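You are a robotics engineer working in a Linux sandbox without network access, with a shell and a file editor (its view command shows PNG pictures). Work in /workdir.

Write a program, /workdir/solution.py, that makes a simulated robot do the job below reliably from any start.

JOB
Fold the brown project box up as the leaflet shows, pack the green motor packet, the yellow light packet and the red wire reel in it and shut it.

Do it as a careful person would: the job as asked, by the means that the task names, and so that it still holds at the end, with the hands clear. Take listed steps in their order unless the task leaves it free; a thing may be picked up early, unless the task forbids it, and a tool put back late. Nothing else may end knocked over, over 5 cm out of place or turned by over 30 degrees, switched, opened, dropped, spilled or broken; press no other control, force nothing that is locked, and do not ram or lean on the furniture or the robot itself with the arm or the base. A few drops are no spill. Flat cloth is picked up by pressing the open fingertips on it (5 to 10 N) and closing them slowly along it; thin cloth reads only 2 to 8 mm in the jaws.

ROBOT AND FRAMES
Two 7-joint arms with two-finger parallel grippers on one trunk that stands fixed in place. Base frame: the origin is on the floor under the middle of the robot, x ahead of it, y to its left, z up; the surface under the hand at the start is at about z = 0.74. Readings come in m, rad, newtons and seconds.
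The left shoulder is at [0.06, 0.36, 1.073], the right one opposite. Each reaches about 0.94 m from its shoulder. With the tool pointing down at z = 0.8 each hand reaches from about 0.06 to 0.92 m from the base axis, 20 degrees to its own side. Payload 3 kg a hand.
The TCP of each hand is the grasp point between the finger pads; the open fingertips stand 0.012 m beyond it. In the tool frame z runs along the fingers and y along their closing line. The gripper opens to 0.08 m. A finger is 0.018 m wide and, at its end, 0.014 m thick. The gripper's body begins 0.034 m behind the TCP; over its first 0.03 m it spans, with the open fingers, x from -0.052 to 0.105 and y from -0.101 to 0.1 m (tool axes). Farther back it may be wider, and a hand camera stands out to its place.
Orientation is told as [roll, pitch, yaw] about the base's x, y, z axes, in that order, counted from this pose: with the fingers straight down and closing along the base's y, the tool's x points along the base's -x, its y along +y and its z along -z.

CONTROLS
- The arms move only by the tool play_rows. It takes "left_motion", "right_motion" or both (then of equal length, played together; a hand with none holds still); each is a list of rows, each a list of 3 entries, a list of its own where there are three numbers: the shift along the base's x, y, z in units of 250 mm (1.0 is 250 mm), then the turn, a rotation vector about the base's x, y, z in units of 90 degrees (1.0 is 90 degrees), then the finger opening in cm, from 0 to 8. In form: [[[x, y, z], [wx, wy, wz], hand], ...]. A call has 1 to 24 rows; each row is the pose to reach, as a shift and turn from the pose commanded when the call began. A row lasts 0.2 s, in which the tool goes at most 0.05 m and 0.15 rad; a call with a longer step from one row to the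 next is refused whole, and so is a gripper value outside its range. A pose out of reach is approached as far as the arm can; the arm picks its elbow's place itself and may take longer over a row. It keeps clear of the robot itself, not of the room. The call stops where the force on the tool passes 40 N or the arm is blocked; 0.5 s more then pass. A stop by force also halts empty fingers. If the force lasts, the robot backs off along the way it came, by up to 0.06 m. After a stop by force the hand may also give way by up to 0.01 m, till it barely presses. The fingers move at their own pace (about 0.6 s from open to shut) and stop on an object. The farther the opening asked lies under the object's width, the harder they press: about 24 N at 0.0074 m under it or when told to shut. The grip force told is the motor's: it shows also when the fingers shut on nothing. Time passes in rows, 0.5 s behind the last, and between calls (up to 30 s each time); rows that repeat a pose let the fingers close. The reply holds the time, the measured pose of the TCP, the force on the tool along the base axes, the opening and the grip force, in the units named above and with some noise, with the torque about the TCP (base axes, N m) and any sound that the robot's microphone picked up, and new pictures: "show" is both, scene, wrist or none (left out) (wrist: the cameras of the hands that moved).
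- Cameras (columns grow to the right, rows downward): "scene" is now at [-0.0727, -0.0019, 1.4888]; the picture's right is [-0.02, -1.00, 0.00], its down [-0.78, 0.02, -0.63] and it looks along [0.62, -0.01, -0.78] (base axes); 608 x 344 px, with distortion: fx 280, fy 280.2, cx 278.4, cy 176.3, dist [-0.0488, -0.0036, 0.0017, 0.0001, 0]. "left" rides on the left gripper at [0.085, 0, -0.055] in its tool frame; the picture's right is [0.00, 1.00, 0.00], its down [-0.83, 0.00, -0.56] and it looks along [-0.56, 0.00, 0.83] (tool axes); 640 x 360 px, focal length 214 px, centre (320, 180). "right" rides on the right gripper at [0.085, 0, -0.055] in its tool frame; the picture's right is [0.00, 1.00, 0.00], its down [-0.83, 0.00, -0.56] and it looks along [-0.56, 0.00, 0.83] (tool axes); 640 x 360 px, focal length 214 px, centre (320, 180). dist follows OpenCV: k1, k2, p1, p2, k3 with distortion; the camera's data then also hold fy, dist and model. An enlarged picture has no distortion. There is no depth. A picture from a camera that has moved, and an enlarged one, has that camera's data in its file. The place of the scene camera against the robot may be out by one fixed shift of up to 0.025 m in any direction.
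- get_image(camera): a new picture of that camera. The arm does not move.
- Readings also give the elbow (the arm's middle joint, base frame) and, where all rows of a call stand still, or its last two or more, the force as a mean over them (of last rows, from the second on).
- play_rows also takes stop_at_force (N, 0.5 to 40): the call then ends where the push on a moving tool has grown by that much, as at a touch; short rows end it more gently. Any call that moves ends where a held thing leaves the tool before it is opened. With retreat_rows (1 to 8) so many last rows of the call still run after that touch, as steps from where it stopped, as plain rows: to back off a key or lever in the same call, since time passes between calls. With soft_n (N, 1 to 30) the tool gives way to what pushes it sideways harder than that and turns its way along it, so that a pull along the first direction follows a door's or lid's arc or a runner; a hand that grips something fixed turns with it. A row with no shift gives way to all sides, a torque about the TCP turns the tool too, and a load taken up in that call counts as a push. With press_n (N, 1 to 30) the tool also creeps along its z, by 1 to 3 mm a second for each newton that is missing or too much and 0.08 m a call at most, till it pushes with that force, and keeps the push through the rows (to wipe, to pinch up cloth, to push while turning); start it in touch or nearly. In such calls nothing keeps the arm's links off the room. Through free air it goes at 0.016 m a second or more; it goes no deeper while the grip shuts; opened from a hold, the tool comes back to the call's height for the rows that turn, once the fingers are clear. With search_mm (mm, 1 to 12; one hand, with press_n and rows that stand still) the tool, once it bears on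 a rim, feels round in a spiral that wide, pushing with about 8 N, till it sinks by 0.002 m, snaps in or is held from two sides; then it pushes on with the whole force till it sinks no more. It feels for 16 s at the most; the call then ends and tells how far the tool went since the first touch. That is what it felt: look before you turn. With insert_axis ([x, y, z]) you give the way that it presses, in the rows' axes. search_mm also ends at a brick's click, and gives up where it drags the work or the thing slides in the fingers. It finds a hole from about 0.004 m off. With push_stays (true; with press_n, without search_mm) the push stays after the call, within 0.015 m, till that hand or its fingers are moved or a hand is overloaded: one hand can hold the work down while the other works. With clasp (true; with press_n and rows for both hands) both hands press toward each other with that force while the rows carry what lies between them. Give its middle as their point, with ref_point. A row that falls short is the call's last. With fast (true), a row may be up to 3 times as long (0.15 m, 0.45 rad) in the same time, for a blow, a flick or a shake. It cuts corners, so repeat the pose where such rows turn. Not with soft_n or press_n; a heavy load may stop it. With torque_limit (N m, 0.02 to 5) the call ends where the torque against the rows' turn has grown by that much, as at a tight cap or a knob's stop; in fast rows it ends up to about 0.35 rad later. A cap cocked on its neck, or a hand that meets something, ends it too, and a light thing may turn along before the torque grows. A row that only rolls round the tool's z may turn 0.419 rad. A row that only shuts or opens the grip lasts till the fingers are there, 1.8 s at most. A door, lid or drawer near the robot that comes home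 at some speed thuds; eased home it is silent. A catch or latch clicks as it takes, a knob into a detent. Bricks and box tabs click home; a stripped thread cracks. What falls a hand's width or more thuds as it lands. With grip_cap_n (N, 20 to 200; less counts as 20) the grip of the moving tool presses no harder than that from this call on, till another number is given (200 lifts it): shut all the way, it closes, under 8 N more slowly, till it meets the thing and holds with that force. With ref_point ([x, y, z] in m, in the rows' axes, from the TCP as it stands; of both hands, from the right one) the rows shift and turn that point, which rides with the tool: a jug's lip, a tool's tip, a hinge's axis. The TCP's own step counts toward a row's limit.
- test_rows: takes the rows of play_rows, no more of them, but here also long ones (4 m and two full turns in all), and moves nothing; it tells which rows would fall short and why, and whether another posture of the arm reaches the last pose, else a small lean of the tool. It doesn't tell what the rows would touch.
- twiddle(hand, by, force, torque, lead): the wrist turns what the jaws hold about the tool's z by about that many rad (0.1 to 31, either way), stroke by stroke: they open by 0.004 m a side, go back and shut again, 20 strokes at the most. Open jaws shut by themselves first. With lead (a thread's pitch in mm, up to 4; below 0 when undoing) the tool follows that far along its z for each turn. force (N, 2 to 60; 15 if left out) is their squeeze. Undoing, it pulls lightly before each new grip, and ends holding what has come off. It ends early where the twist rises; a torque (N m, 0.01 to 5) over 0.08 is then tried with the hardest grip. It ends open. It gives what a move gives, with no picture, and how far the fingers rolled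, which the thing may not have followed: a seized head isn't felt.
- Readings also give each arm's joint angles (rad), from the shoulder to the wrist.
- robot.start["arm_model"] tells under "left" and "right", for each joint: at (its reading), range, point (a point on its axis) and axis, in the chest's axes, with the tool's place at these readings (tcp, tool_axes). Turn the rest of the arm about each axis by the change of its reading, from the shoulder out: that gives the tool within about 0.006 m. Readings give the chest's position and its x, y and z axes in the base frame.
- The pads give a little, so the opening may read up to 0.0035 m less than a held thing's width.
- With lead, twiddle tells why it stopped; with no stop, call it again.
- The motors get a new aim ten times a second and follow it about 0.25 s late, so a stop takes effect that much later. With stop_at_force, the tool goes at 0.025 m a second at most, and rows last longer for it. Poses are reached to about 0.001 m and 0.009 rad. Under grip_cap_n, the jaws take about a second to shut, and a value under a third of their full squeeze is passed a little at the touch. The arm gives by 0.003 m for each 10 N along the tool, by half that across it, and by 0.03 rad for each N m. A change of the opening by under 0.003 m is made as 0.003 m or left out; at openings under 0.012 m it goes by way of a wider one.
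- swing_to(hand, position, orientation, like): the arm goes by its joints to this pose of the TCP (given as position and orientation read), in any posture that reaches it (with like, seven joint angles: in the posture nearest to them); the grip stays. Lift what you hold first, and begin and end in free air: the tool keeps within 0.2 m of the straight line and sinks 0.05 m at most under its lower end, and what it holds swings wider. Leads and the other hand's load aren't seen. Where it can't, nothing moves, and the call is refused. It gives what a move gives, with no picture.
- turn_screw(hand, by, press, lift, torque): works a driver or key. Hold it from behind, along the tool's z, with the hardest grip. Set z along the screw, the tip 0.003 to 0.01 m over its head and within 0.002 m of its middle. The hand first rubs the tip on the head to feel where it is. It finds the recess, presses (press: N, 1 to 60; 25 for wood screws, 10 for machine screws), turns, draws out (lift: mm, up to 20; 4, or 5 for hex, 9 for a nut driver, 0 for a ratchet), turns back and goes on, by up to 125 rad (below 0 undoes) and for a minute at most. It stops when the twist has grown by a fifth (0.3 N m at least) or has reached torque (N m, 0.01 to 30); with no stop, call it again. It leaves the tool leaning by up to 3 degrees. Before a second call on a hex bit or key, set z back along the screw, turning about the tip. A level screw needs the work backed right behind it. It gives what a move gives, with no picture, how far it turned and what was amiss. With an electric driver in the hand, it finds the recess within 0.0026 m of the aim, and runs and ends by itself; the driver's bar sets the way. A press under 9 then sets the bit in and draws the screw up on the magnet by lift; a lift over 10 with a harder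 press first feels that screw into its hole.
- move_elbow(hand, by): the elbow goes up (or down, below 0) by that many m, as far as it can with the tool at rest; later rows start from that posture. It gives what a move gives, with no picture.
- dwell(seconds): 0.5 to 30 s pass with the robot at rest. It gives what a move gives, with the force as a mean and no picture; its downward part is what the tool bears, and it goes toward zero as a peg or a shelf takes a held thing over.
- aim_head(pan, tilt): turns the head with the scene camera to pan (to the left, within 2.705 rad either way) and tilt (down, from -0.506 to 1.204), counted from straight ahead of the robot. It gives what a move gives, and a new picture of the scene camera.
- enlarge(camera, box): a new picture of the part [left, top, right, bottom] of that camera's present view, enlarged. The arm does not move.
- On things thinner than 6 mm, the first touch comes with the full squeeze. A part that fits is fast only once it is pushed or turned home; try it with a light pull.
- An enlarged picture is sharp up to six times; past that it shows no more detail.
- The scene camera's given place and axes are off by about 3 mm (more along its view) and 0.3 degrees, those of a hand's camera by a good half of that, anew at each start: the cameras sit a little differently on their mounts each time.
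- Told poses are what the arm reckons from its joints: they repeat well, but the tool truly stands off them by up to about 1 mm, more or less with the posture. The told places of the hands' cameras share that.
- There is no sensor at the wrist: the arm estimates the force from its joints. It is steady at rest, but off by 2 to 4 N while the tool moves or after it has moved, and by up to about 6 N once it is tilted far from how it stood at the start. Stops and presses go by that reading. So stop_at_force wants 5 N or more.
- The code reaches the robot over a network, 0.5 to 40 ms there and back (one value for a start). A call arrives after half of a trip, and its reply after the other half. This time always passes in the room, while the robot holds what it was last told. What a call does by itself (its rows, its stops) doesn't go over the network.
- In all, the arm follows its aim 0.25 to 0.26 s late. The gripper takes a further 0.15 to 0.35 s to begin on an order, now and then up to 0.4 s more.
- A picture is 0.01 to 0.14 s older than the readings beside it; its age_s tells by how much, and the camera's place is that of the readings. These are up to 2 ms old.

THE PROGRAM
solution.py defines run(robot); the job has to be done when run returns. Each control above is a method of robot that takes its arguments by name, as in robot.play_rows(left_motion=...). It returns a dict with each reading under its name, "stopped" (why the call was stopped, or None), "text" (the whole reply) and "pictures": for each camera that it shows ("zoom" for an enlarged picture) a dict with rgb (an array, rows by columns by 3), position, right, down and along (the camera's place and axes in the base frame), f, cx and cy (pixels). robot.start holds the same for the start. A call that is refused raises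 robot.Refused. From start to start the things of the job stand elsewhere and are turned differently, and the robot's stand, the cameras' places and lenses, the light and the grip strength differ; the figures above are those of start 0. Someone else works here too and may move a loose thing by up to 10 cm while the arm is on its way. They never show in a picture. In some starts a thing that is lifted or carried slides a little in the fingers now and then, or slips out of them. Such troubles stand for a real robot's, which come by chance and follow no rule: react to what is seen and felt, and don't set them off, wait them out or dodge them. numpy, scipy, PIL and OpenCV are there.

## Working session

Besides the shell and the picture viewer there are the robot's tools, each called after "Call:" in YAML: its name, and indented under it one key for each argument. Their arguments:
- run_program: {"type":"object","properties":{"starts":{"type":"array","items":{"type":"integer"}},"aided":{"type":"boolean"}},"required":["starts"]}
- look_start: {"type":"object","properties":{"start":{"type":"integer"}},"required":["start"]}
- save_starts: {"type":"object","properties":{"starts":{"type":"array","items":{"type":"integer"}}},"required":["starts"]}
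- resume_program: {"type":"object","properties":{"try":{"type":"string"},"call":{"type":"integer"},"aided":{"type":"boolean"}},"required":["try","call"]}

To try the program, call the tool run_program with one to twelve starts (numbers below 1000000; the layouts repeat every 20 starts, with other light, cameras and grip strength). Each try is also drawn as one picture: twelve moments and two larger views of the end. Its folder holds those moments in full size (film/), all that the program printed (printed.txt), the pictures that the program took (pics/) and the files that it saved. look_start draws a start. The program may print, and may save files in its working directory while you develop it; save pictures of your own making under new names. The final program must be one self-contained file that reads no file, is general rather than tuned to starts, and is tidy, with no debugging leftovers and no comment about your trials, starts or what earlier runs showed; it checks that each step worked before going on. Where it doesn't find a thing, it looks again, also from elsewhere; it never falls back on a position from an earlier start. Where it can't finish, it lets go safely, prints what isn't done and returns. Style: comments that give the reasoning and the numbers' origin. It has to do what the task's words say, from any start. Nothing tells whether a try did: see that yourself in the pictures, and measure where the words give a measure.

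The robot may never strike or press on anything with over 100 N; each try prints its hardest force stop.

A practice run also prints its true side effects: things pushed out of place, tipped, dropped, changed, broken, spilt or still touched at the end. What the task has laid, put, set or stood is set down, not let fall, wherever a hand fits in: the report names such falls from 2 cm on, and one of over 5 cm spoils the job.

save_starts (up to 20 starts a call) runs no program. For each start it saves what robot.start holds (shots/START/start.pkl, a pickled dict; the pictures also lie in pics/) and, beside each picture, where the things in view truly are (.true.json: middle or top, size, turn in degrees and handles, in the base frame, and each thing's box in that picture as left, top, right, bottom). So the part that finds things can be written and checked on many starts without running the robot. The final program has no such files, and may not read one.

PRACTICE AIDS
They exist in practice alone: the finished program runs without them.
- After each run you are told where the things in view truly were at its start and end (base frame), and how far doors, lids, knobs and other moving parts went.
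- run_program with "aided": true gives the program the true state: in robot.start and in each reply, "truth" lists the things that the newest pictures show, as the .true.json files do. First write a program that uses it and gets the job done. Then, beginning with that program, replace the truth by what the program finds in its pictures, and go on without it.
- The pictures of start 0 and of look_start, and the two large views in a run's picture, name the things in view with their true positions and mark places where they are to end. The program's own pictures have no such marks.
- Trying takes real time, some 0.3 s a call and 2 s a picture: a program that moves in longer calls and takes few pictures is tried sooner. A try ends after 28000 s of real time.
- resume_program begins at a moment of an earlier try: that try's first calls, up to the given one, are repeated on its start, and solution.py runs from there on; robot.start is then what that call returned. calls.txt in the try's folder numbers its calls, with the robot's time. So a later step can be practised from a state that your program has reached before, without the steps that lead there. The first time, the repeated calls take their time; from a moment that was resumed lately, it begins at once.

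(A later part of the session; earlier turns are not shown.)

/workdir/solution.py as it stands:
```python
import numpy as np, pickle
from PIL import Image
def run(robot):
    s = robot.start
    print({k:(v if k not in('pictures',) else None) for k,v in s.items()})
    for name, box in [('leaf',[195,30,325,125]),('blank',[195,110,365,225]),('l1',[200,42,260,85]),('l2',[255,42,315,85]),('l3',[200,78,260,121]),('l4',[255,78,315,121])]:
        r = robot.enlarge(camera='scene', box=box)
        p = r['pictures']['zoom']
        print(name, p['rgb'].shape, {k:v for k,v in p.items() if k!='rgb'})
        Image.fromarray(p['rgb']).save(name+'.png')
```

View /workdir/pics/leaf4.png

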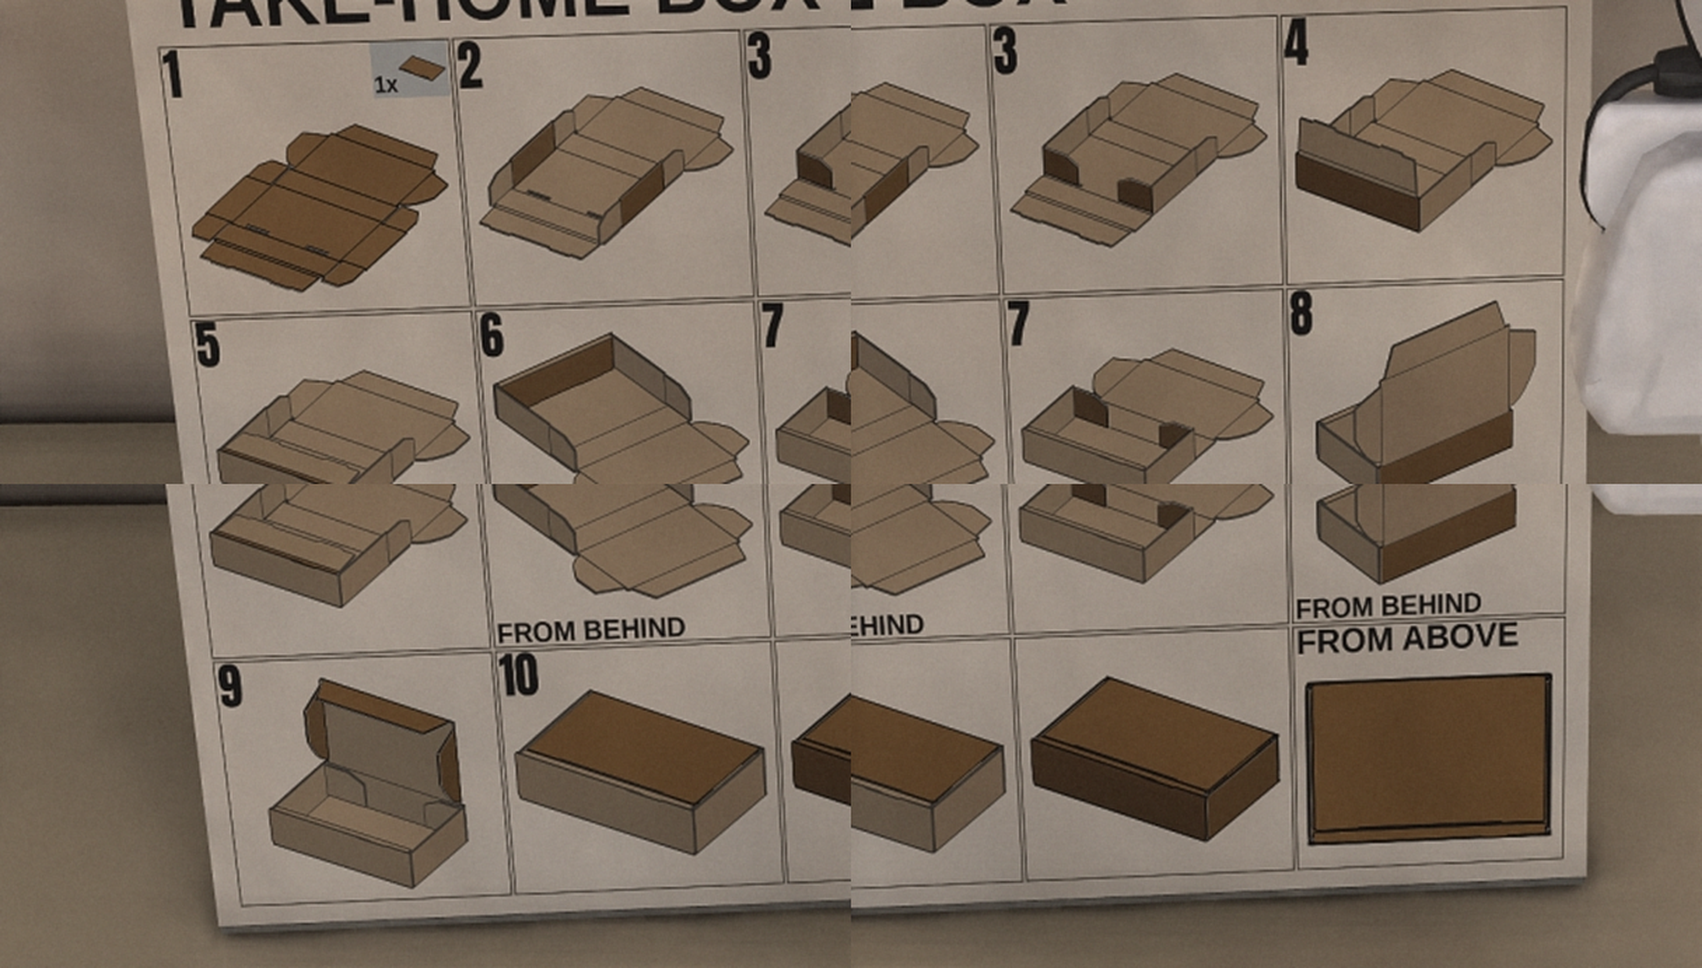

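View /workdir/pics/blank.png

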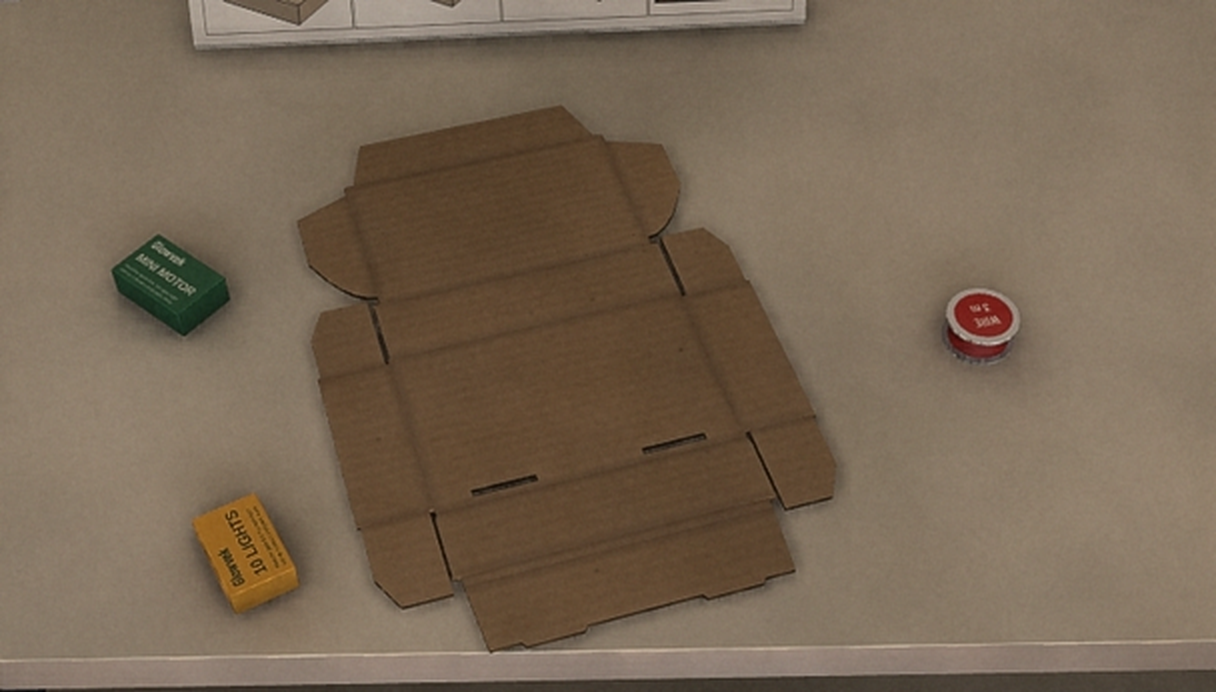

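View /workdir/runs/002_start0/film.png

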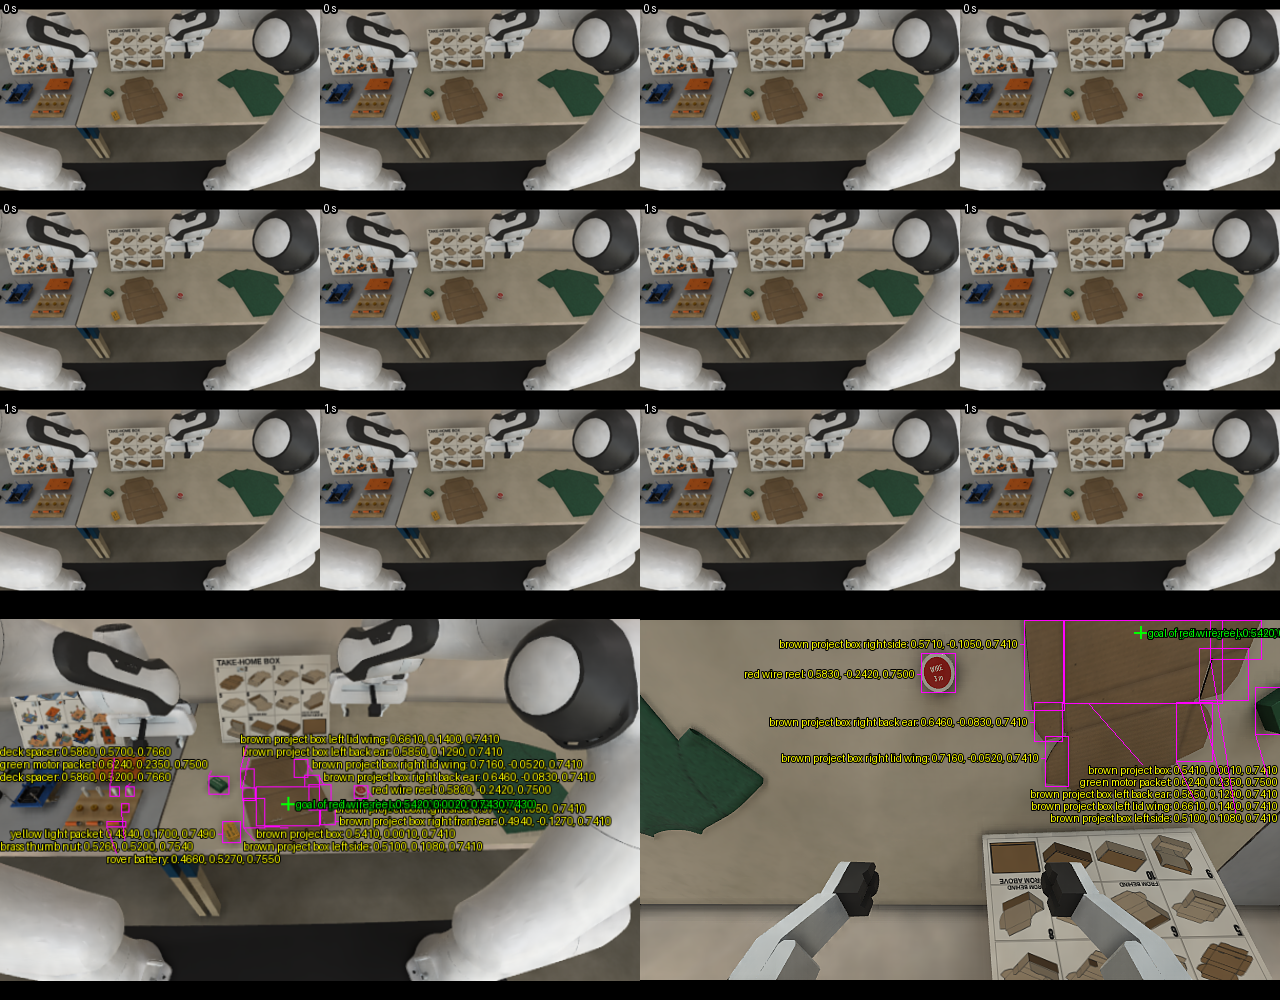

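```bash
cd /workdir; cat > /tmp/a.py <<'EOF'
import pickle, json, numpy as np
from PIL import Image
o=Image.new('RGB',(4*456,5*258))
for s in range(20):
    st=pickle.load(open(f'shots/{s}/start.pkl','rb'))
    th={}
    for c in ('scene','left','right'):
        for t in json.load(open(f'shots/{s}/pics/000_{c}.true.json'))['things']:
            th[t['name']]=t
    print(s, st['left_position'], st['right_position'], st['chest position'], st['head pan, tilt'])
    for n in ['brown project box','brown project box inside','green motor packet','yellow light packet','red wire reel']:
        t=th.get(n)
        print('   ',n, None if t is None else (t.get('centre',t.get('top')),t['size'],t['yaw']))
    print('   ',[n for n in th if 'project' in n and 'box ' in n])
    o.paste(Image.fromarray(st['pictures']['scene']['rgb']).resize((456,258)),((s%4)*456,(s//4)*258))
o.save('pics/all.png')
EOF
python3 /tmp/a.py
```

```text
0 [0.5447, 0.3234, 0.9964] [0.6498, -0.2134, 1.0122] [-0.0001, 0.0001, 1.0728] [-0.021, 0.895]
    brown project box ([0.541, 0.001, 0.741], [0.178, 0.113, 0.003], -74.0)
    brown project box inside ([0.542, 0.002, 0.743], [0.151, 0.076], -74.0)
    green motor packet ([0.624, 0.235, 0.75], [0.058, 0.038, 0.02], -130.0)
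    yellow light packet ([0.434, 0.17, 0.749], [0.055, 0.036, 0.018], 28.0)
    red wire reel ([0.583, -0.242, 0.75], [0.042, 0.042, 0.02], 102.0)
    ['brown project box inside', 'brown project box right back ear', 'brown project box right side', 'brown project box right lid wing', 'brown project box left back ear', 'brown project box right front ear', 'brown project box left lid wing', 'brown project box left side']
1 [0.547, 0.3244, 1.0363] [0.556, -0.168, 1.0175] [0.0, 0.0001, 1.073] [0.0, 0.853]
    brown project box ([0.623, 0.042, 0.741], [0.178, 0.113, 0.003], 93.0)
    brown project box inside ([0.621, 0.042, 0.743], [0.151, 0.076], 93.0)
    green motor packet ([0.709, 0.279, 0.75], [0.058, 0.038, 0.02], -125.0)
    yellow light packet ([0.505, 0.265, 0.749], [0.055, 0.036, 0.018], 68.0)
    red wire reel ([0.423, -0.247, 0.75], [0.042, 0.042, 0.02], 168.0)
    ['brown project box inside', 'brown project box left back ear', 'brown project box left side', 'brown project box left lid wing', 'brown project box left front ear', 'brown project box right back ear', 'brown project box back wall', 'brown project box right side', 'brown project box lid']
2 [0.5749, 0.1411, 1.0376] [0.5934, -0.3263, 0.9957] [0.0, -0.0001, 1.0729] [-0.068, 0.96]
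    brown project box ([0.468, -0.052, 0.741], [0.178, 0.113, 0.003], -107.0)
    brown project box inside ([0.47, -0.052, 0.743], [0.151, 0.076], -107.0)
    green motor packet ([0.326, 0.183, 0.75], [0.058, 0.038, 0.02], 102.0)
    yellow light packet ([0.558, 0.132, 0.749], [0.055, 0.036, 0.018], -146.0)
    red wire reel ([0.569, -0.362, 0.75], [0.042, 0.042, 0.02], 73.0)
    ['brown project box inside', 'brown project box right lid wing', 'brown project box right back ear', 'brown project box left back ear', 'brown project box left side', 'brown project box left lid wing', 'brown project box left front ear', 'brown project box lid flap', 'brown project box lid', 'brown project box right side', 'brown project box back wall']
3 [0.5121, 0.2533, 1.022] [0.505, -0.2304, 1.0072] [0.0, -0.0, 1.073] [0.024, 0.904]
    brown project box ([0.536, -0.039, 0.741], [0.178, 0.113, 0.003], -95.0)
    brown project box inside ([0.538, -0.039, 0.743], [0.151, 0.076], -95.0)
    green motor packet ([0.608, 0.209, 0.75], [0.058, 0.038, 0.02], -26.0)
    yellow light packet ([0.445, 0.165, 0.749], [0.055, 0.036, 0.018], -19.0)
    red wire reel ([0.444, -0.286, 0.75], [0.042, 0.042, 0.02], 11.0)
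    ['brown project box inside', 'brown project box right side', 'brown project box right front ear', 'brown project box right back ear', 'brown project box right lid wing', 'brown project box left front ear', 'brown project box front wall', 'brown project box left side']
4 [0.5366, 0.4356, 1.0581] [0.5268, -0.115, 0.991] [-0.0003, 0.0001, 1.073] [0.126, 0.812]
    brown project box ([0.632, 0.072, 0.741], [0.178, 0.113, 0.003], -119.0)
    brown project box inside ([0.633, 0.071, 0.743], [0.151, 0.076], -119.0)
    green motor packet ([0.736, 0.318, 0.75], [0.058, 0.038, 0.02], 122.0)
    yellow light packet ([0.544, 0.291, 0.749], [0.055, 0.036, 0.018], -5.0)
    red wire reel ([0.579, -0.118, 0.75], [0.042, 0.042, 0.02], 26.0)
    ['brown project box inside', 'brown project box right side', 'brown project box right front ear', 'brown project box right back ear', 'brown project box right lid wing', 'brown project box front wall', 'brown project box back wall', 'brown project box wall top', 'brown project box inner wall']
5 [0.6004, 0.3508, 0.9878] [0.637, -0.1619, 0.9891] [-0.0002, -0.0, 1.073] [0.255, 0.99]
    brown project box ([0.471, -0.004, 0.741], [0.178, 0.113, 0.003], 55.0)
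    brown project box inside ([0.469, -0.003, 0.743], [0.151, 0.076], 55.0)
    green motor packet ([0.495, 0.273, 0.75], [0.058, 0.038, 0.02], 129.0)
    yellow light packet ([0.59, 0.26, 0.749], [0.055, 0.036, 0.018], 142.0)
    red wire reel ([0.337, -0.161, 0.75], [0.042, 0.042, 0.02], -162.0)
    ['brown project box inside', 'brown project box inner wall', 'brown project box wall top', 'brown project box front wall', 'brown project box left front ear', 'brown project box right front ear', 'brown project box left side', 'brown project box right back ear', 'brown project box right side', 'brown project box right lid wing']
6 [0.4885, 0.2414, 1.0073] [0.5771, -0.237, 1.0211] [0.0, -0.0001, 1.0728] [0.079, 0.948]
    brown project box ([0.409, -0.048, 0.741], [0.178, 0.113, 0.003], -77.0)
    brown project box inside ([0.41, -0.048, 0.743], [0.151, 0.076], -77.0)
    green motor packet ([0.38, 0.144, 0.75], [0.058, 0.038, 0.02], 142.0)
    yellow light packet ([0.569, 0.176, 0.749], [0.055, 0.036, 0.018], 58.0)
    red wire reel ([0.586, -0.206, 0.75], [0.042, 0.042, 0.02], 71.0)
    ['brown project box inside', 'brown project box right back ear', 'brown project box right lid wing', 'brown project box left lid wing', 'brown project box left back ear', 'brown project box right side', 'brown project box left side', 'brown project box lid', 'brown project box back wall', 'brown project box right front ear']
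7 [0.5357, 0.3294, 1.0076] [0.5868, -0.1581, 1.0426] [0.0002, -0.0001, 1.073] [0.044, 0.96]
    brown project box ([0.42, 0.014, 0.741], [0.178, 0.113, 0.003], -104.0)
    brown project box inside ([0.422, 0.013, 0.743], [0.151, 0.076], -104.0)
    green motor packet ([0.549, 0.368, 0.75], [0.058, 0.038, 0.02], -177.0)
    yellow light packet ([0.502, 0.241, 0.749], [0.055, 0.036, 0.018], 142.0)
    red wire reel ([0.34, -0.208, 0.75], [0.042, 0.042, 0.02], -74.0)
    ['brown project box inside', 'brown project box right lid wing', 'brown project box lid flap', 'brown project box right back ear', 'brown project box lid', 'brown project box left side', 'brown project box back wall', 'brown project box left back ear', 'brown project box right side', 'brown project box left front ear']
8 [0.5311, 0.1736, 1.0103] [0.6065, -0.3256, 1.0154] [-0.0002, -0.0, 1.073] [0.117, 0.934]
    brown project box ([0.605, -0.054, 0.741], [0.178, 0.113, 0.003], 90.0)
    brown project box inside ([0.603, -0.054, 0.743], [0.151, 0.076], 90.0)
    green motor packet ([0.36, 0.096, 0.75], [0.058, 0.038, 0.02], 10.0)
    yellow light packet ([0.485, 0.291, 0.749], [0.055, 0.036, 0.018], -142.0)
    red wire reel ([0.48, -0.232, 0.75], [0.042, 0.042, 0.02], 27.0)
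    ['brown project box inside', 'brown project box right back ear', 'brown project box right side', 'brown project box right lid wing', 'brown project box left side', 'brown project box left front ear', 'brown project box left back ear', 'brown project box right front ear', 'brown project box back wall', 'brown project box left lid wing', 'brown project box lid', 'brown project box lid flap']
9 [0.5921, 0.3353, 1.0486] [0.673, -0.139, 0.9791] [-0.0, -0.0001, 1.0731] [0.188, 0.887]
    brown project box ([0.623, -0.005, 0.741], [0.178, 0.113, 0.003], 48.0)
    brown project box inside ([0.621, -0.004, 0.743], [0.151, 0.076], 48.0)
    green motor packet ([0.579, 0.338, 0.75], [0.058, 0.038, 0.02], -173.0)
    yellow light packet ([0.697, 0.212, 0.749], [0.055, 0.036, 0.018], -85.0)
    red wire reel ([0.441, -0.156, 0.75], [0.042, 0.042, 0.02], 62.0)
    ['brown project box inside', 'brown project box left front ear', 'brown project box inner wall', 'brown project box wall top', 'brown project box front wall', 'brown project box left side', 'brown project box right front ear', 'brown project box left back ear', 'brown project box back wall', 'brown project box right side']
10 [0.6622, 0.2267, 1.0343] [0.6443, -0.2517, 1.075] [-0.0003, 0.0, 1.073] [-0.065, 0.963]
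    brown project box ([0.451, -0.045, 0.741], [0.178, 0.113, 0.003], 61.0)
    brown project box inside ([0.449, -0.044, 0.743], [0.151, 0.076], 61.0)
    green motor packet ([0.404, 0.215, 0.75], [0.058, 0.038, 0.02], 106.0)
    yellow light packet ([0.536, 0.212, 0.749], [0.055, 0.036, 0.018], -65.0)
    red wire reel ([0.496, -0.288, 0.75], [0.042, 0.042, 0.02], -26.0)
    ['brown project box inside', 'brown project box right front ear', 'brown project box inner wall', 'brown project box right side', 'brown project box wall top', 'brown project box left front ear', 'brown project box right back ear', 'brown project box front wall', 'brown project box left side', 'brown project box right lid wing']
11 [0.5374, 0.3383, 1.0031] [0.5504, -0.0979, 1.0682] [-0.0, 0.0001, 1.0728] [0.093, 0.934]
    brown project box ([0.507, 0.056, 0.741], [0.178, 0.113, 0.003], 112.0)
    brown project box inside ([0.506, 0.055, 0.743], [0.151, 0.076], 112.0)
    green motor packet ([0.377, 0.315, 0.75], [0.058, 0.038, 0.02], -119.0)
    yellow light packet ([0.497, 0.263, 0.749], [0.055, 0.036, 0.018], 3.0)
    red wire reel ([0.389, -0.191, 0.75], [0.042, 0.042, 0.02], 129.0)
    ['brown project box inside', 'brown project box right front ear', 'brown project box right side', 'brown project box left side', 'brown project box left back ear', 'brown project box left front ear', 'brown project box left lid wing', 'brown project box inner wall', 'brown project box wall top', 'brown project box right back ear']
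12 [0.3939, 0.3976, 1.0056] [0.5863, -0.0278, 0.9844] [0.0001, -0.0001, 1.0731] [0.206, 0.895]
    brown project box ([0.451, 0.11, 0.741], [0.178, 0.113, 0.003], -84.0)
    brown project box inside ([0.453, 0.11, 0.743], [0.151, 0.076], -84.0)
    green motor packet ([0.377, 0.332, 0.75], [0.058, 0.038, 0.02], 10.0)
    yellow light packet ([0.587, 0.305, 0.749], [0.055, 0.036, 0.018], -114.0)
    red wire reel ([0.46, -0.102, 0.75], [0.042, 0.042, 0.02], 112.0)
    ['brown project box inside', 'brown project box right back ear', 'brown project box right lid wing', 'brown project box right side', 'brown project box lid', 'brown project box back wall', 'brown project box lid flap', 'brown project box right front ear', 'brown project box left side', 'brown project box left front ear']
13 [0.4922, 0.2372, 1.0456] [0.5759, -0.27, 1.0636] [0.0001, -0.0001, 1.0731] [0.047, 0.881]
    brown project box ([0.618, -0.073, 0.741], [0.178, 0.113, 0.003], -113.0)
    brown project box inside ([0.619, -0.074, 0.743], [0.151, 0.076], -113.0)
    green motor packet ([0.517, 0.216, 0.75], [0.058, 0.038, 0.02], 1.0)
    yellow light packet ([0.687, 0.155, 0.749], [0.055, 0.036, 0.018], -54.0)
    red wire reel ([0.437, -0.214, 0.75], [0.042, 0.042, 0.02], -43.0)
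    ['brown project box inside', 'brown project box right back ear', 'brown project box right side', 'brown project box right front ear', 'brown project box right lid wing', 'brown project box left front ear', 'brown project box back wall', 'brown project box lid', 'brown project box front wall']
14 [0.5211, 0.1389, 1.0145] [0.5586, -0.3922, 1.0019] [-0.0, -0.0001, 1.0729] [-0.154, 0.826]
    brown project box ([0.587, -0.111, 0.741], [0.178, 0.113, 0.003], -59.0)
    brown project box inside ([0.589, -0.11, 0.743], [0.151, 0.076], -59.0)
    green motor packet ([0.581, 0.103, 0.75], [0.058, 0.038, 0.02], 152.0)
    yellow light packet ([0.777, 0.112, 0.749], [0.055, 0.036, 0.018], 101.0)
    red wire reel ([0.563, -0.325, 0.75], [0.042, 0.042, 0.02], -111.0)
    ['brown project box inside', 'brown project box right front ear', 'brown project box left back ear', 'brown project box left side', 'brown project box left lid wing', 'brown project box right side', 'brown project box left front ear', 'brown project box inner wall', 'brown project box wall top', 'brown project box front wall', 'brown project box back wall', 'brown project box lid']
15 [0.521, 0.3113, 1.0421] [0.5028, -0.136, 1.0716] [-0.0, -0.0001, 1.0731] [0.147, 0.949]
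    brown project box ([0.458, 0.009, 0.741], [0.178, 0.113, 0.003], -110.0)
    brown project box inside ([0.46, 0.008, 0.743], [0.151, 0.076], -110.0)
    green motor packet ([0.381, 0.21, 0.75], [0.058, 0.038, 0.02], -85.0)
    yellow light packet ([0.577, 0.191, 0.749], [0.055, 0.036, 0.018], 176.0)
    red wire reel ([0.366, -0.164, 0.75], [0.042, 0.042, 0.02], -106.0)
    ['brown project box inside', 'brown project box right back ear', 'brown project box right lid wing', 'brown project box right side', 'brown project box back wall', 'brown project box lid', 'brown project box left front ear', 'brown project box left side', 'brown project box right front ear', 'brown project box lid flap']
16 [0.6116, 0.2388, 1.0486] [0.5134, -0.2312, 1.0493] [0.0, 0.0, 1.0731] [-0.11, 1.005]
    brown project box ([0.428, -0.052, 0.741], [0.178, 0.113, 0.003], -81.0)
    brown project box inside ([0.43, -0.051, 0.743], [0.151, 0.076], -81.0)
    green motor packet ([0.332, 0.134, 0.75], [0.058, 0.038, 0.02], -93.0)
    yellow light packet ([0.48, 0.144, 0.749], [0.055, 0.036, 0.018], 69.0)
    red wire reel ([0.433, -0.294, 0.75], [0.042, 0.042, 0.02], 100.0)
    ['brown project box inside', 'brown project box right back ear', 'brown project box right side', 'brown project box right lid wing', 'brown project box right front ear', 'brown project box left lid wing', 'brown project box back wall', 'brown project box left back ear', 'brown project box lid', 'brown project box front wall', 'brown project box wall top', 'brown project box lid flap']
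17 [0.4928, 0.3402, 1.045] [0.479, -0.0784, 1.0131] [0.0001, 0.0002, 1.0732] [0.166, 0.918]
    brown project box ([0.501, 0.041, 0.741], [0.178, 0.113, 0.003], -57.0)
    brown project box inside ([0.502, 0.042, 0.743], [0.151, 0.076], -57.0)
    green motor packet ([0.377, 0.265, 0.75], [0.058, 0.038, 0.02], -93.0)
    yellow light packet ([0.487, 0.276, 0.749], [0.055, 0.036, 0.018], -150.0)
    red wire reel ([0.534, -0.167, 0.75], [0.042, 0.042, 0.02], 114.0)
    ['brown project box inside', 'brown project box right front ear', 'brown project box right side', 'brown project box front wall', 'brown project box wall top', 'brown project box inner wall', 'brown project box right back ear', 'brown project box back wall', 'brown project box left front ear', 'brown project box left lid wing', 'brown project box left back ear', 'brown project box left side']
18 [0.5153, 0.1217, 1.0022] [0.548, -0.4107, 1.0704] [-0.0001, 0.0001, 1.0729] [-0.134, 0.911]
    brown project box ([0.492, -0.184, 0.741], [0.178, 0.113, 0.003], -65.0)
    brown project box inside ([0.493, -0.183, 0.743], [0.151, 0.076], -65.0)
    green motor packet ([0.589, 0.127, 0.75], [0.058, 0.038, 0.02], 34.0)
    yellow light packet ([0.428, 0.066, 0.749], [0.055, 0.036, 0.018], 24.0)
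    red wire reel ([0.591, -0.351, 0.75], [0.042, 0.042, 0.02], 23.0)
    ['brown project box inside', 'brown project box left lid wing', 'brown project box left back ear', 'brown project box left side', 'brown project box right front ear', 'brown project box right side', 'brown project box right back ear', 'brown project box lid', 'brown project box lid flap', 'brown project box back wall', 'brown project box left front ear']
19 [0.5348, 0.4048, 1.0411] [0.4831, -0.0405, 1.0036] [0.0, -0.0001, 1.0731] [0.19, 0.909]
    brown project box ([0.478, 0.084, 0.741], [0.178, 0.113, 0.003], 110.0)
    brown project box inside ([0.476, 0.083, 0.743], [0.151, 0.076], 110.0)
    green motor packet ([0.38, 0.276, 0.75], [0.058, 0.038, 0.02], 41.0)
    yellow light packet ([0.567, 0.345, 0.749], [0.055, 0.036, 0.018], -97.0)
    red wire reel ([0.452, -0.148, 0.75], [0.042, 0.042, 0.02], 160.0)
    ['brown project box inside', 'brown project box left side', 'brown project box left back ear', 'brown project box left front ear', 'brown project box left lid wing', 'brown project box back wall', 'brown project box front wall', 'brown project box lid', 'brown project box wall top', 'brown project box inner wall', 'brown project box lid flap']
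```

View /workdir/pics/all.png

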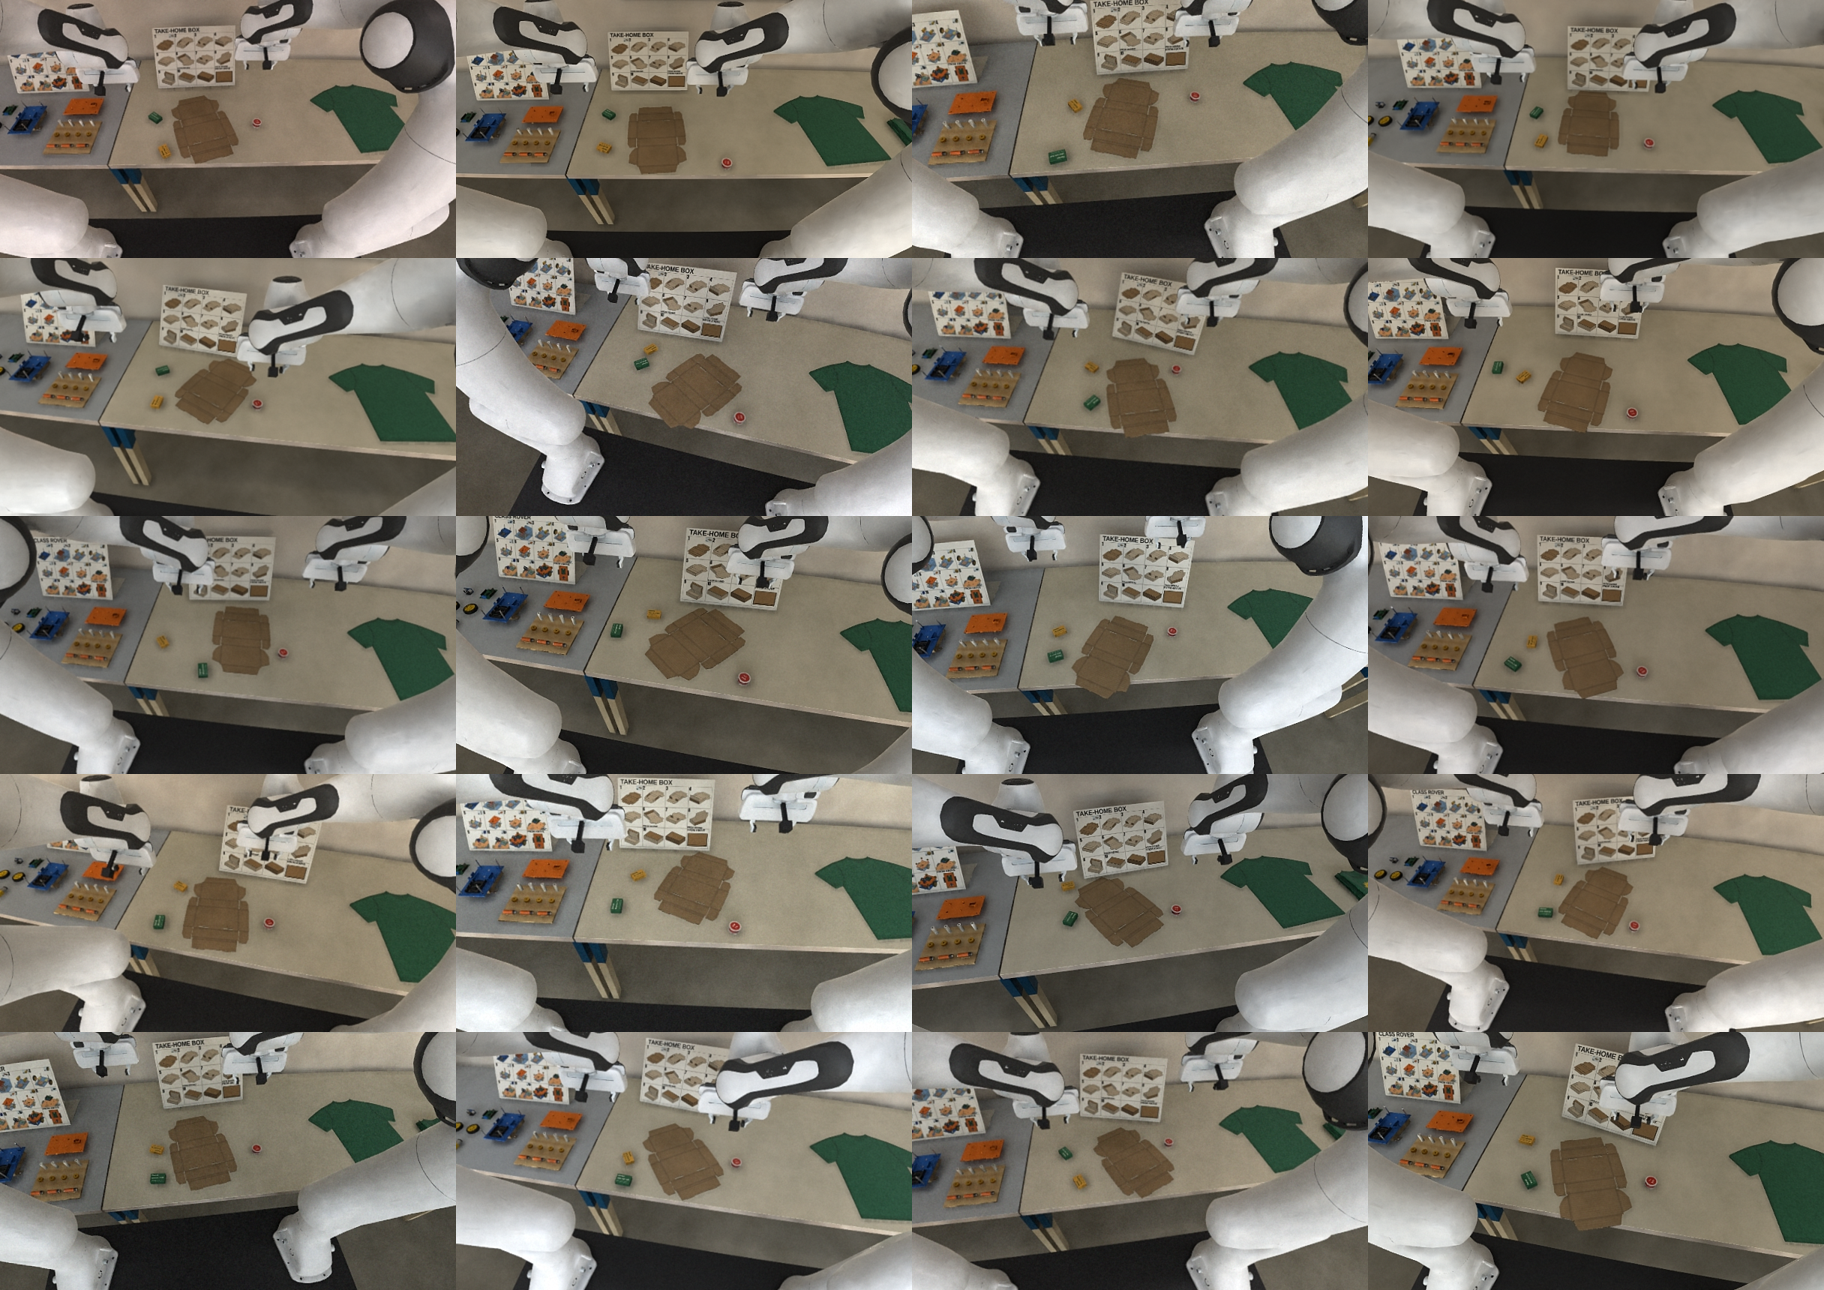

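```bash
cd /workdir; cat > /tmp/a.py <<'EOF'
import pickle, json, numpy as np, collections
acc=collections.defaultdict(list)
ex={}
for s in range(20):
    th={}
    for c in ('scene','left','right'):
        for t in json.load(open(f'shots/{s}/pics/000_{c}.true.json'))['things']:
            th[t['name']]=t
    b=th['brown project box']; a=np.radians(b['yaw']); c=np.array(b['centre'])
    R=np.array([[np.cos(a),-np.sin(a),0],[np.sin(a),np.cos(a),0],[0,0,1]])
    for n,t in th.items():
        if 'project box ' in n and 'pivot' in t:
            f=lambda p:(np.array(p)-c)@R
            acc[n].append(np.r_[f(t['pivot']),f(t['centre']),np.array(t['axis'])@R, f(t['handles'][0]) if 'handles' in t else [np.nan]*3])
            ex[n]=t
np.set_printoptions(precision=1,suppress=True,linewidth=200)
for n,v in acc.items():
    v=np.array(v); m=v.mean(0)
    print(n[18:].ljust(18),len(v),'pivot',m[:3]*1000,'centre',m[3:6]*1000,'axis',m[6:9],'handle',m[9:]*1000,ex[n]['shut_open'], 'sd',v.std(0)[:2]*1000)
names=set()
for s in range(20):
    for c in ('scene','left','right'):
        for t in json.load(open(f'shots/{s}/pics/000_{c}.true.json'))['things']:
            names.add(t['name'])
print(names)
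EOF
python3 /tmp/a.py; cat runs/002_start0/calls.txt; pip list 2>/dev/null
```

```text
right back ear     17 pivot [111.2  53.1   0. ] centre [110.3  77.6   0. ] axis [ 1. -0.  0.] handle [106.3  95.6   0. ] [90.0, 0.0] sd [0.4 0.6]
right side         19 pivot [89.  -0.1  0. ] centre [110.7   0.1   0. ] axis [ 0. -1.  0.] handle [nan nan nan] [90.0, 0.0] sd [0.5 0.4]
right lid wing     13 pivot [ 84.7 151.2   0. ] centre [100.  153.6   0. ] axis [-0. -1.  0.] handle [111.7 163.5   0. ] [90.0, 0.0] sd [0.8 0.4]
left back ear      13 pivot [-111.5   53.3    0. ] centre [-110.5   77.6    0. ] axis [1. 0. 0.] handle [-101.8   95.5    0. ] [90.0, 0.0] sd [0.5 0.6]
right front ear    16 pivot [111.2 -53.    0. ] centre [110.4 -80.4   0. ] axis [-1. -0.  0.] handle [ 106.3 -101.1    0. ] [90.0, 0.0] sd [0.5 0.5]
left lid wing      11 pivot [-84.6 151.2   0. ] centre [-100.2  153.8    0. ] axis [-0.  1.  0.] handle [-111.8  163.4    0. ] [90.0, 0.0] sd [0.7 0.6]
left side          17 pivot [-89.1   0.1   0. ] centre [-110.7   -0.1    0. ] axis [-0.  1.  0.] handle [nan nan nan] [90.0, 0.0] sd [0.4 0.7]
left front ear     16 pivot [-111.2  -53.2    0. ] centre [-110.5  -80.2    0. ] axis [-1. -0.  0.] handle [-101.6 -101.     0. ] [90.0, 0.0] sd [0.6 0.8]
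back wall          15 pivot [ 0.2 56.7  0. ] centre [ 0.1 78.1  0. ] axis [ 1. -0.  0.] handle [nan nan nan] [90.0, 0.0] sd [0.6 0.4]
lid                12 pivot [ 0.2 99.5  0. ] centre [  0.2 151.3   0. ] axis [ 1. -0.  0.] handle [nan nan nan] [90.0, 0.0] sd [0.8 0.3]
lid flap           8 pivot [  0.6 202.7   0. ] centre [  0.6 220.    0. ] axis [ 1. -0.  0.] handle [  0.4 230.    0. ] [90.0, 0.0] sd [0.8 0.5]
front wall         10 pivot [  0.1 -56.6   0. ] centre [  0.  -78.2   0. ] axis [-1. -0.  0.] handle [nan nan nan] [90.0, 0.0] sd [0.5 0.3]
wall top           9 pivot [ -0.  -99.6   0. ] centre [   0.2 -103.2    0. ] axis [-1. -0.  0.] handle [nan nan nan] [90.0, 0.0] sd [0.6 0.5]
inner wall         8 pivot [  -0.  -106.5    0. ] centre [   0.1 -127.6    0. ] axis [-1. -0.  0.] handle [   0.3 -140.6    0. ] [90.0, 0.0] sd [0.7 0.4]
{'brown project box wall top', 'brown project box right front ear', 'brown project box back wall', 'brown project box right back ear', 'brown project box inside', 'brown project box left side', 'yellow light packet', 'brown project box left front ear', 'brown project box left lid wing', 'box leaflet', 'brown project box front wall', 'brown project box right lid wing', 'brass thumb nut', 'brown project box lid', 'brown project box left back ear', 'rover battery', 'brown project box lid flap', 'red wire reel', 'brown project box right side', 'deck spacer', 'brown project box', 'brown project box inner wall', 'green motor packet'}
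1 0.0 s enlarge
2 0.2 s enlarge
3 0.3 s enlarge
4 0.5 s enlarge
5 0.6 s enlarge
6 0.8 s enlarge
```

```bash
mkdir -p /workdir/dev; cd /workdir/dev; cat > lib0.py <<'EOF'
import numpy as np, pickle
from scipy.spatial.transform import Rotation as Rot
from PIL import Image
np.set_printoptions(precision=4, suppress=True, linewidth=200)
DOWN = np.diag([-1., 1., -1.])
def rx(d): return Rot.from_euler('x', d, degrees=True).as_matrix()
def ry(d): return Rot.from_euler('y', d, degrees=True).as_matrix()
def rz(d): return Rot.from_euler('z', d, degrees=True).as_matrix()
def rv(R): return Rot.from_matrix(R).as_rotvec()
def mv(v): return Rot.from_rotvec(v).as_matrix()
class Rig:
    def __init__(s, robot):
        s.robot = robot; s.last = robot.start; s.cmd = {}; s.n = 0; s.truth = {}
        for h in ('left', 'right'):
            p, R = s.pose(h); s.cmd[h] = (p, R, s.last[h + '_opening'])
        s.note(robot.start)
    def note(s, r):
        for t in r.get('truth', []) or []: s.truth[t['name'].replace('brown project box', 'box')] = t
        s.seen = [t['name'].replace('brown project box', 'box') for t in r.get('truth', []) or []]
    def pose(s, h):
        return np.array(s.last[h + '_position']), Rot.from_euler('xyz', s.last[h + '_orientation']).as_matrix() @ DOWN
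    def force(s, h): return np.array(s.last[h + '_contact_force'])
    def go(s, left=None, right=None, step=0.04, turn=0.13, **kw):
        ways = {h: (w if isinstance(w, list) else [w]) for h, w in (('left', left), ('right', right)) if w is not None}
        n = max(len(w) for w in ways.values())
        cur = {h: s.cmd[h] for h in ways}; rows = {h: [] for h in ways}
        for i in range(n):
            nxt = {h: w[min(i, len(w) - 1)] for h, w in ways.items()}
            k = max(max(int(np.ceil(np.linalg.norm(nxt[h][0] - cur[h][0]) / step)), int(np.ceil(np.linalg.norm(rv(nxt[h][1] @ cur[h][1].T)) / turn)), 1) for h in ways)
            for h in ways:
                w = rv(nxt[h][1] @ cur[h][1].T)
                for j in range(1, k + 1):
                    rows[h].append((cur[h][0] + (nxt[h][0] - cur[h][0]) * j / k, mv(w * j / k) @ cur[h][1], nxt[h][2]))
            cur = nxt
        N = len(next(iter(rows.values())))
        for a in range(0, N, 24):
            args = {}
            for h in rows:
                p0, R0, _ = s.cmd[h]
                args[h + '_motion'] = [[((p - p0) / 0.25).tolist(), (rv(R @ R0.T) / (np.pi / 2)).tolist(), float(np.clip(g * 100, 0, 8))] for p, R, g in rows[h][a:a + 24]]
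            s.last = r = s.robot.play_rows(**args, **kw); s.note(r); s.n += 1
            for h in rows: s.cmd[h] = rows[h][a:a + 24][-1]
            if r['stopped']:
                print('STOP', r['stopped'])
                for h in rows: s.cmd[h] = (*s.pose(h), s.cmd[h][2])
                return r
        return r
    def zoom(s, name, pt, half=0.2, cam='scene'):
        c = s.robot.start['pictures'][cam] if not hasattr(s,'scene') else s.scene
        d = np.array(pt) - c['position']; z = d @ c['along']
        u = c['cx'] + c['f'] * d @ c['right'] / z; v = c['cy'] + c['f'] * d @ c['down'] / z
        w = c['f'] * half / z; hh = w * 346 / 608
        r = s.robot.enlarge(camera=cam, box=[int(u - w), int(v - hh), int(u + w), int(v + hh)]); s.n += 1
        s.note(r)
        Image.fromarray(r['pictures']['zoom']['rgb']).save(name + '.png')
        return r
    def box(s):
        b = s.truth['box']
        return np.array([b['centre'][0], b['centre'][1], 0.74]), rz(b['yaw'])
    def report(s, tag):
        b = s.truth['box']
        print(tag, 'n', s.n, 'box', b['centre'], b['yaw'], b['tilt'], {n[4:]: s.truth[n]['now'] for n in s.seen if 'now' in s.truth[n] and abs(s.truth[n]['now']) > 0.5},
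              'FL', s.force('left'), 'FR', s.force('right'))
EOF
cat > e1.py <<'EOF'
def run(robot):
    g = Rig(robot)
    c, B = g.box()
    Y = B @ rz(90)     # frame in which yaw 0 of the tool has its closing line along box X
    def P(x, y, z): return c + B @ np.array([x, y, z]) / 1000
    def tip(x, y, z, R, o): return (P(x, y, z) - R[:, 2] * 0.012, R, o)
    # look at the gripper
    Rr = DOWN
    g.go(right=(np.array([0.45, -0.08, 1.0]), rz(0) @ ry(-60) @ DOWN, 0.04), left=(np.array([0.5,0.35,1.0]), DOWN, 0.0))
    g.zoom('g1', g.pose('right')[0], 0.12)
    g.go(right=(np.array([0.45, -0.08, 1.0]), rz(0) @ ry(50) @ DOWN, 0.04))
    g.zoom('g2', g.pose('right')[0], 0.12)
    g.go(right=(np.array([0.45, -0.08, 1.0]), rz(90) @ DOWN, 0.04))
    g.zoom('g3', g.pose('right')[0], 0.16)
    g.go(right=(np.array([0.5, -0.25, 0.95]), DOWN, 0.0))
    # hold
    RL = B @ ry(-25) @ B.T @ Y @ rz(-90) @ DOWN
    print(RL)
    g.go(left=[tip(-20, 0, 80, RL, 0), tip(-20, 0, 15, RL, 0)])
    r = g.go(left=tip(-20, 0, -5, RL, 0), stop_at_force=8)
    print(r['text'])
    g.zoom('h1', P(0, 0, 30), 0.25); g.report('held')
    RR = Y @ rz(90) @ DOWN
    g.go(right=[tip(150, 0, 80, RR, 0), tip(150, 0, 10, RR, 0)])
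    r = g.go(right=tip(150, 0, -5, RR, 0), stop_at_force=6)
    print(r['text'])
    g.zoom('h2', P(0, 0, 30), 0.25); g.report('touch')
EOF
cat lib0.py e1.py > ../solution.py
```

```text
(no output)
```

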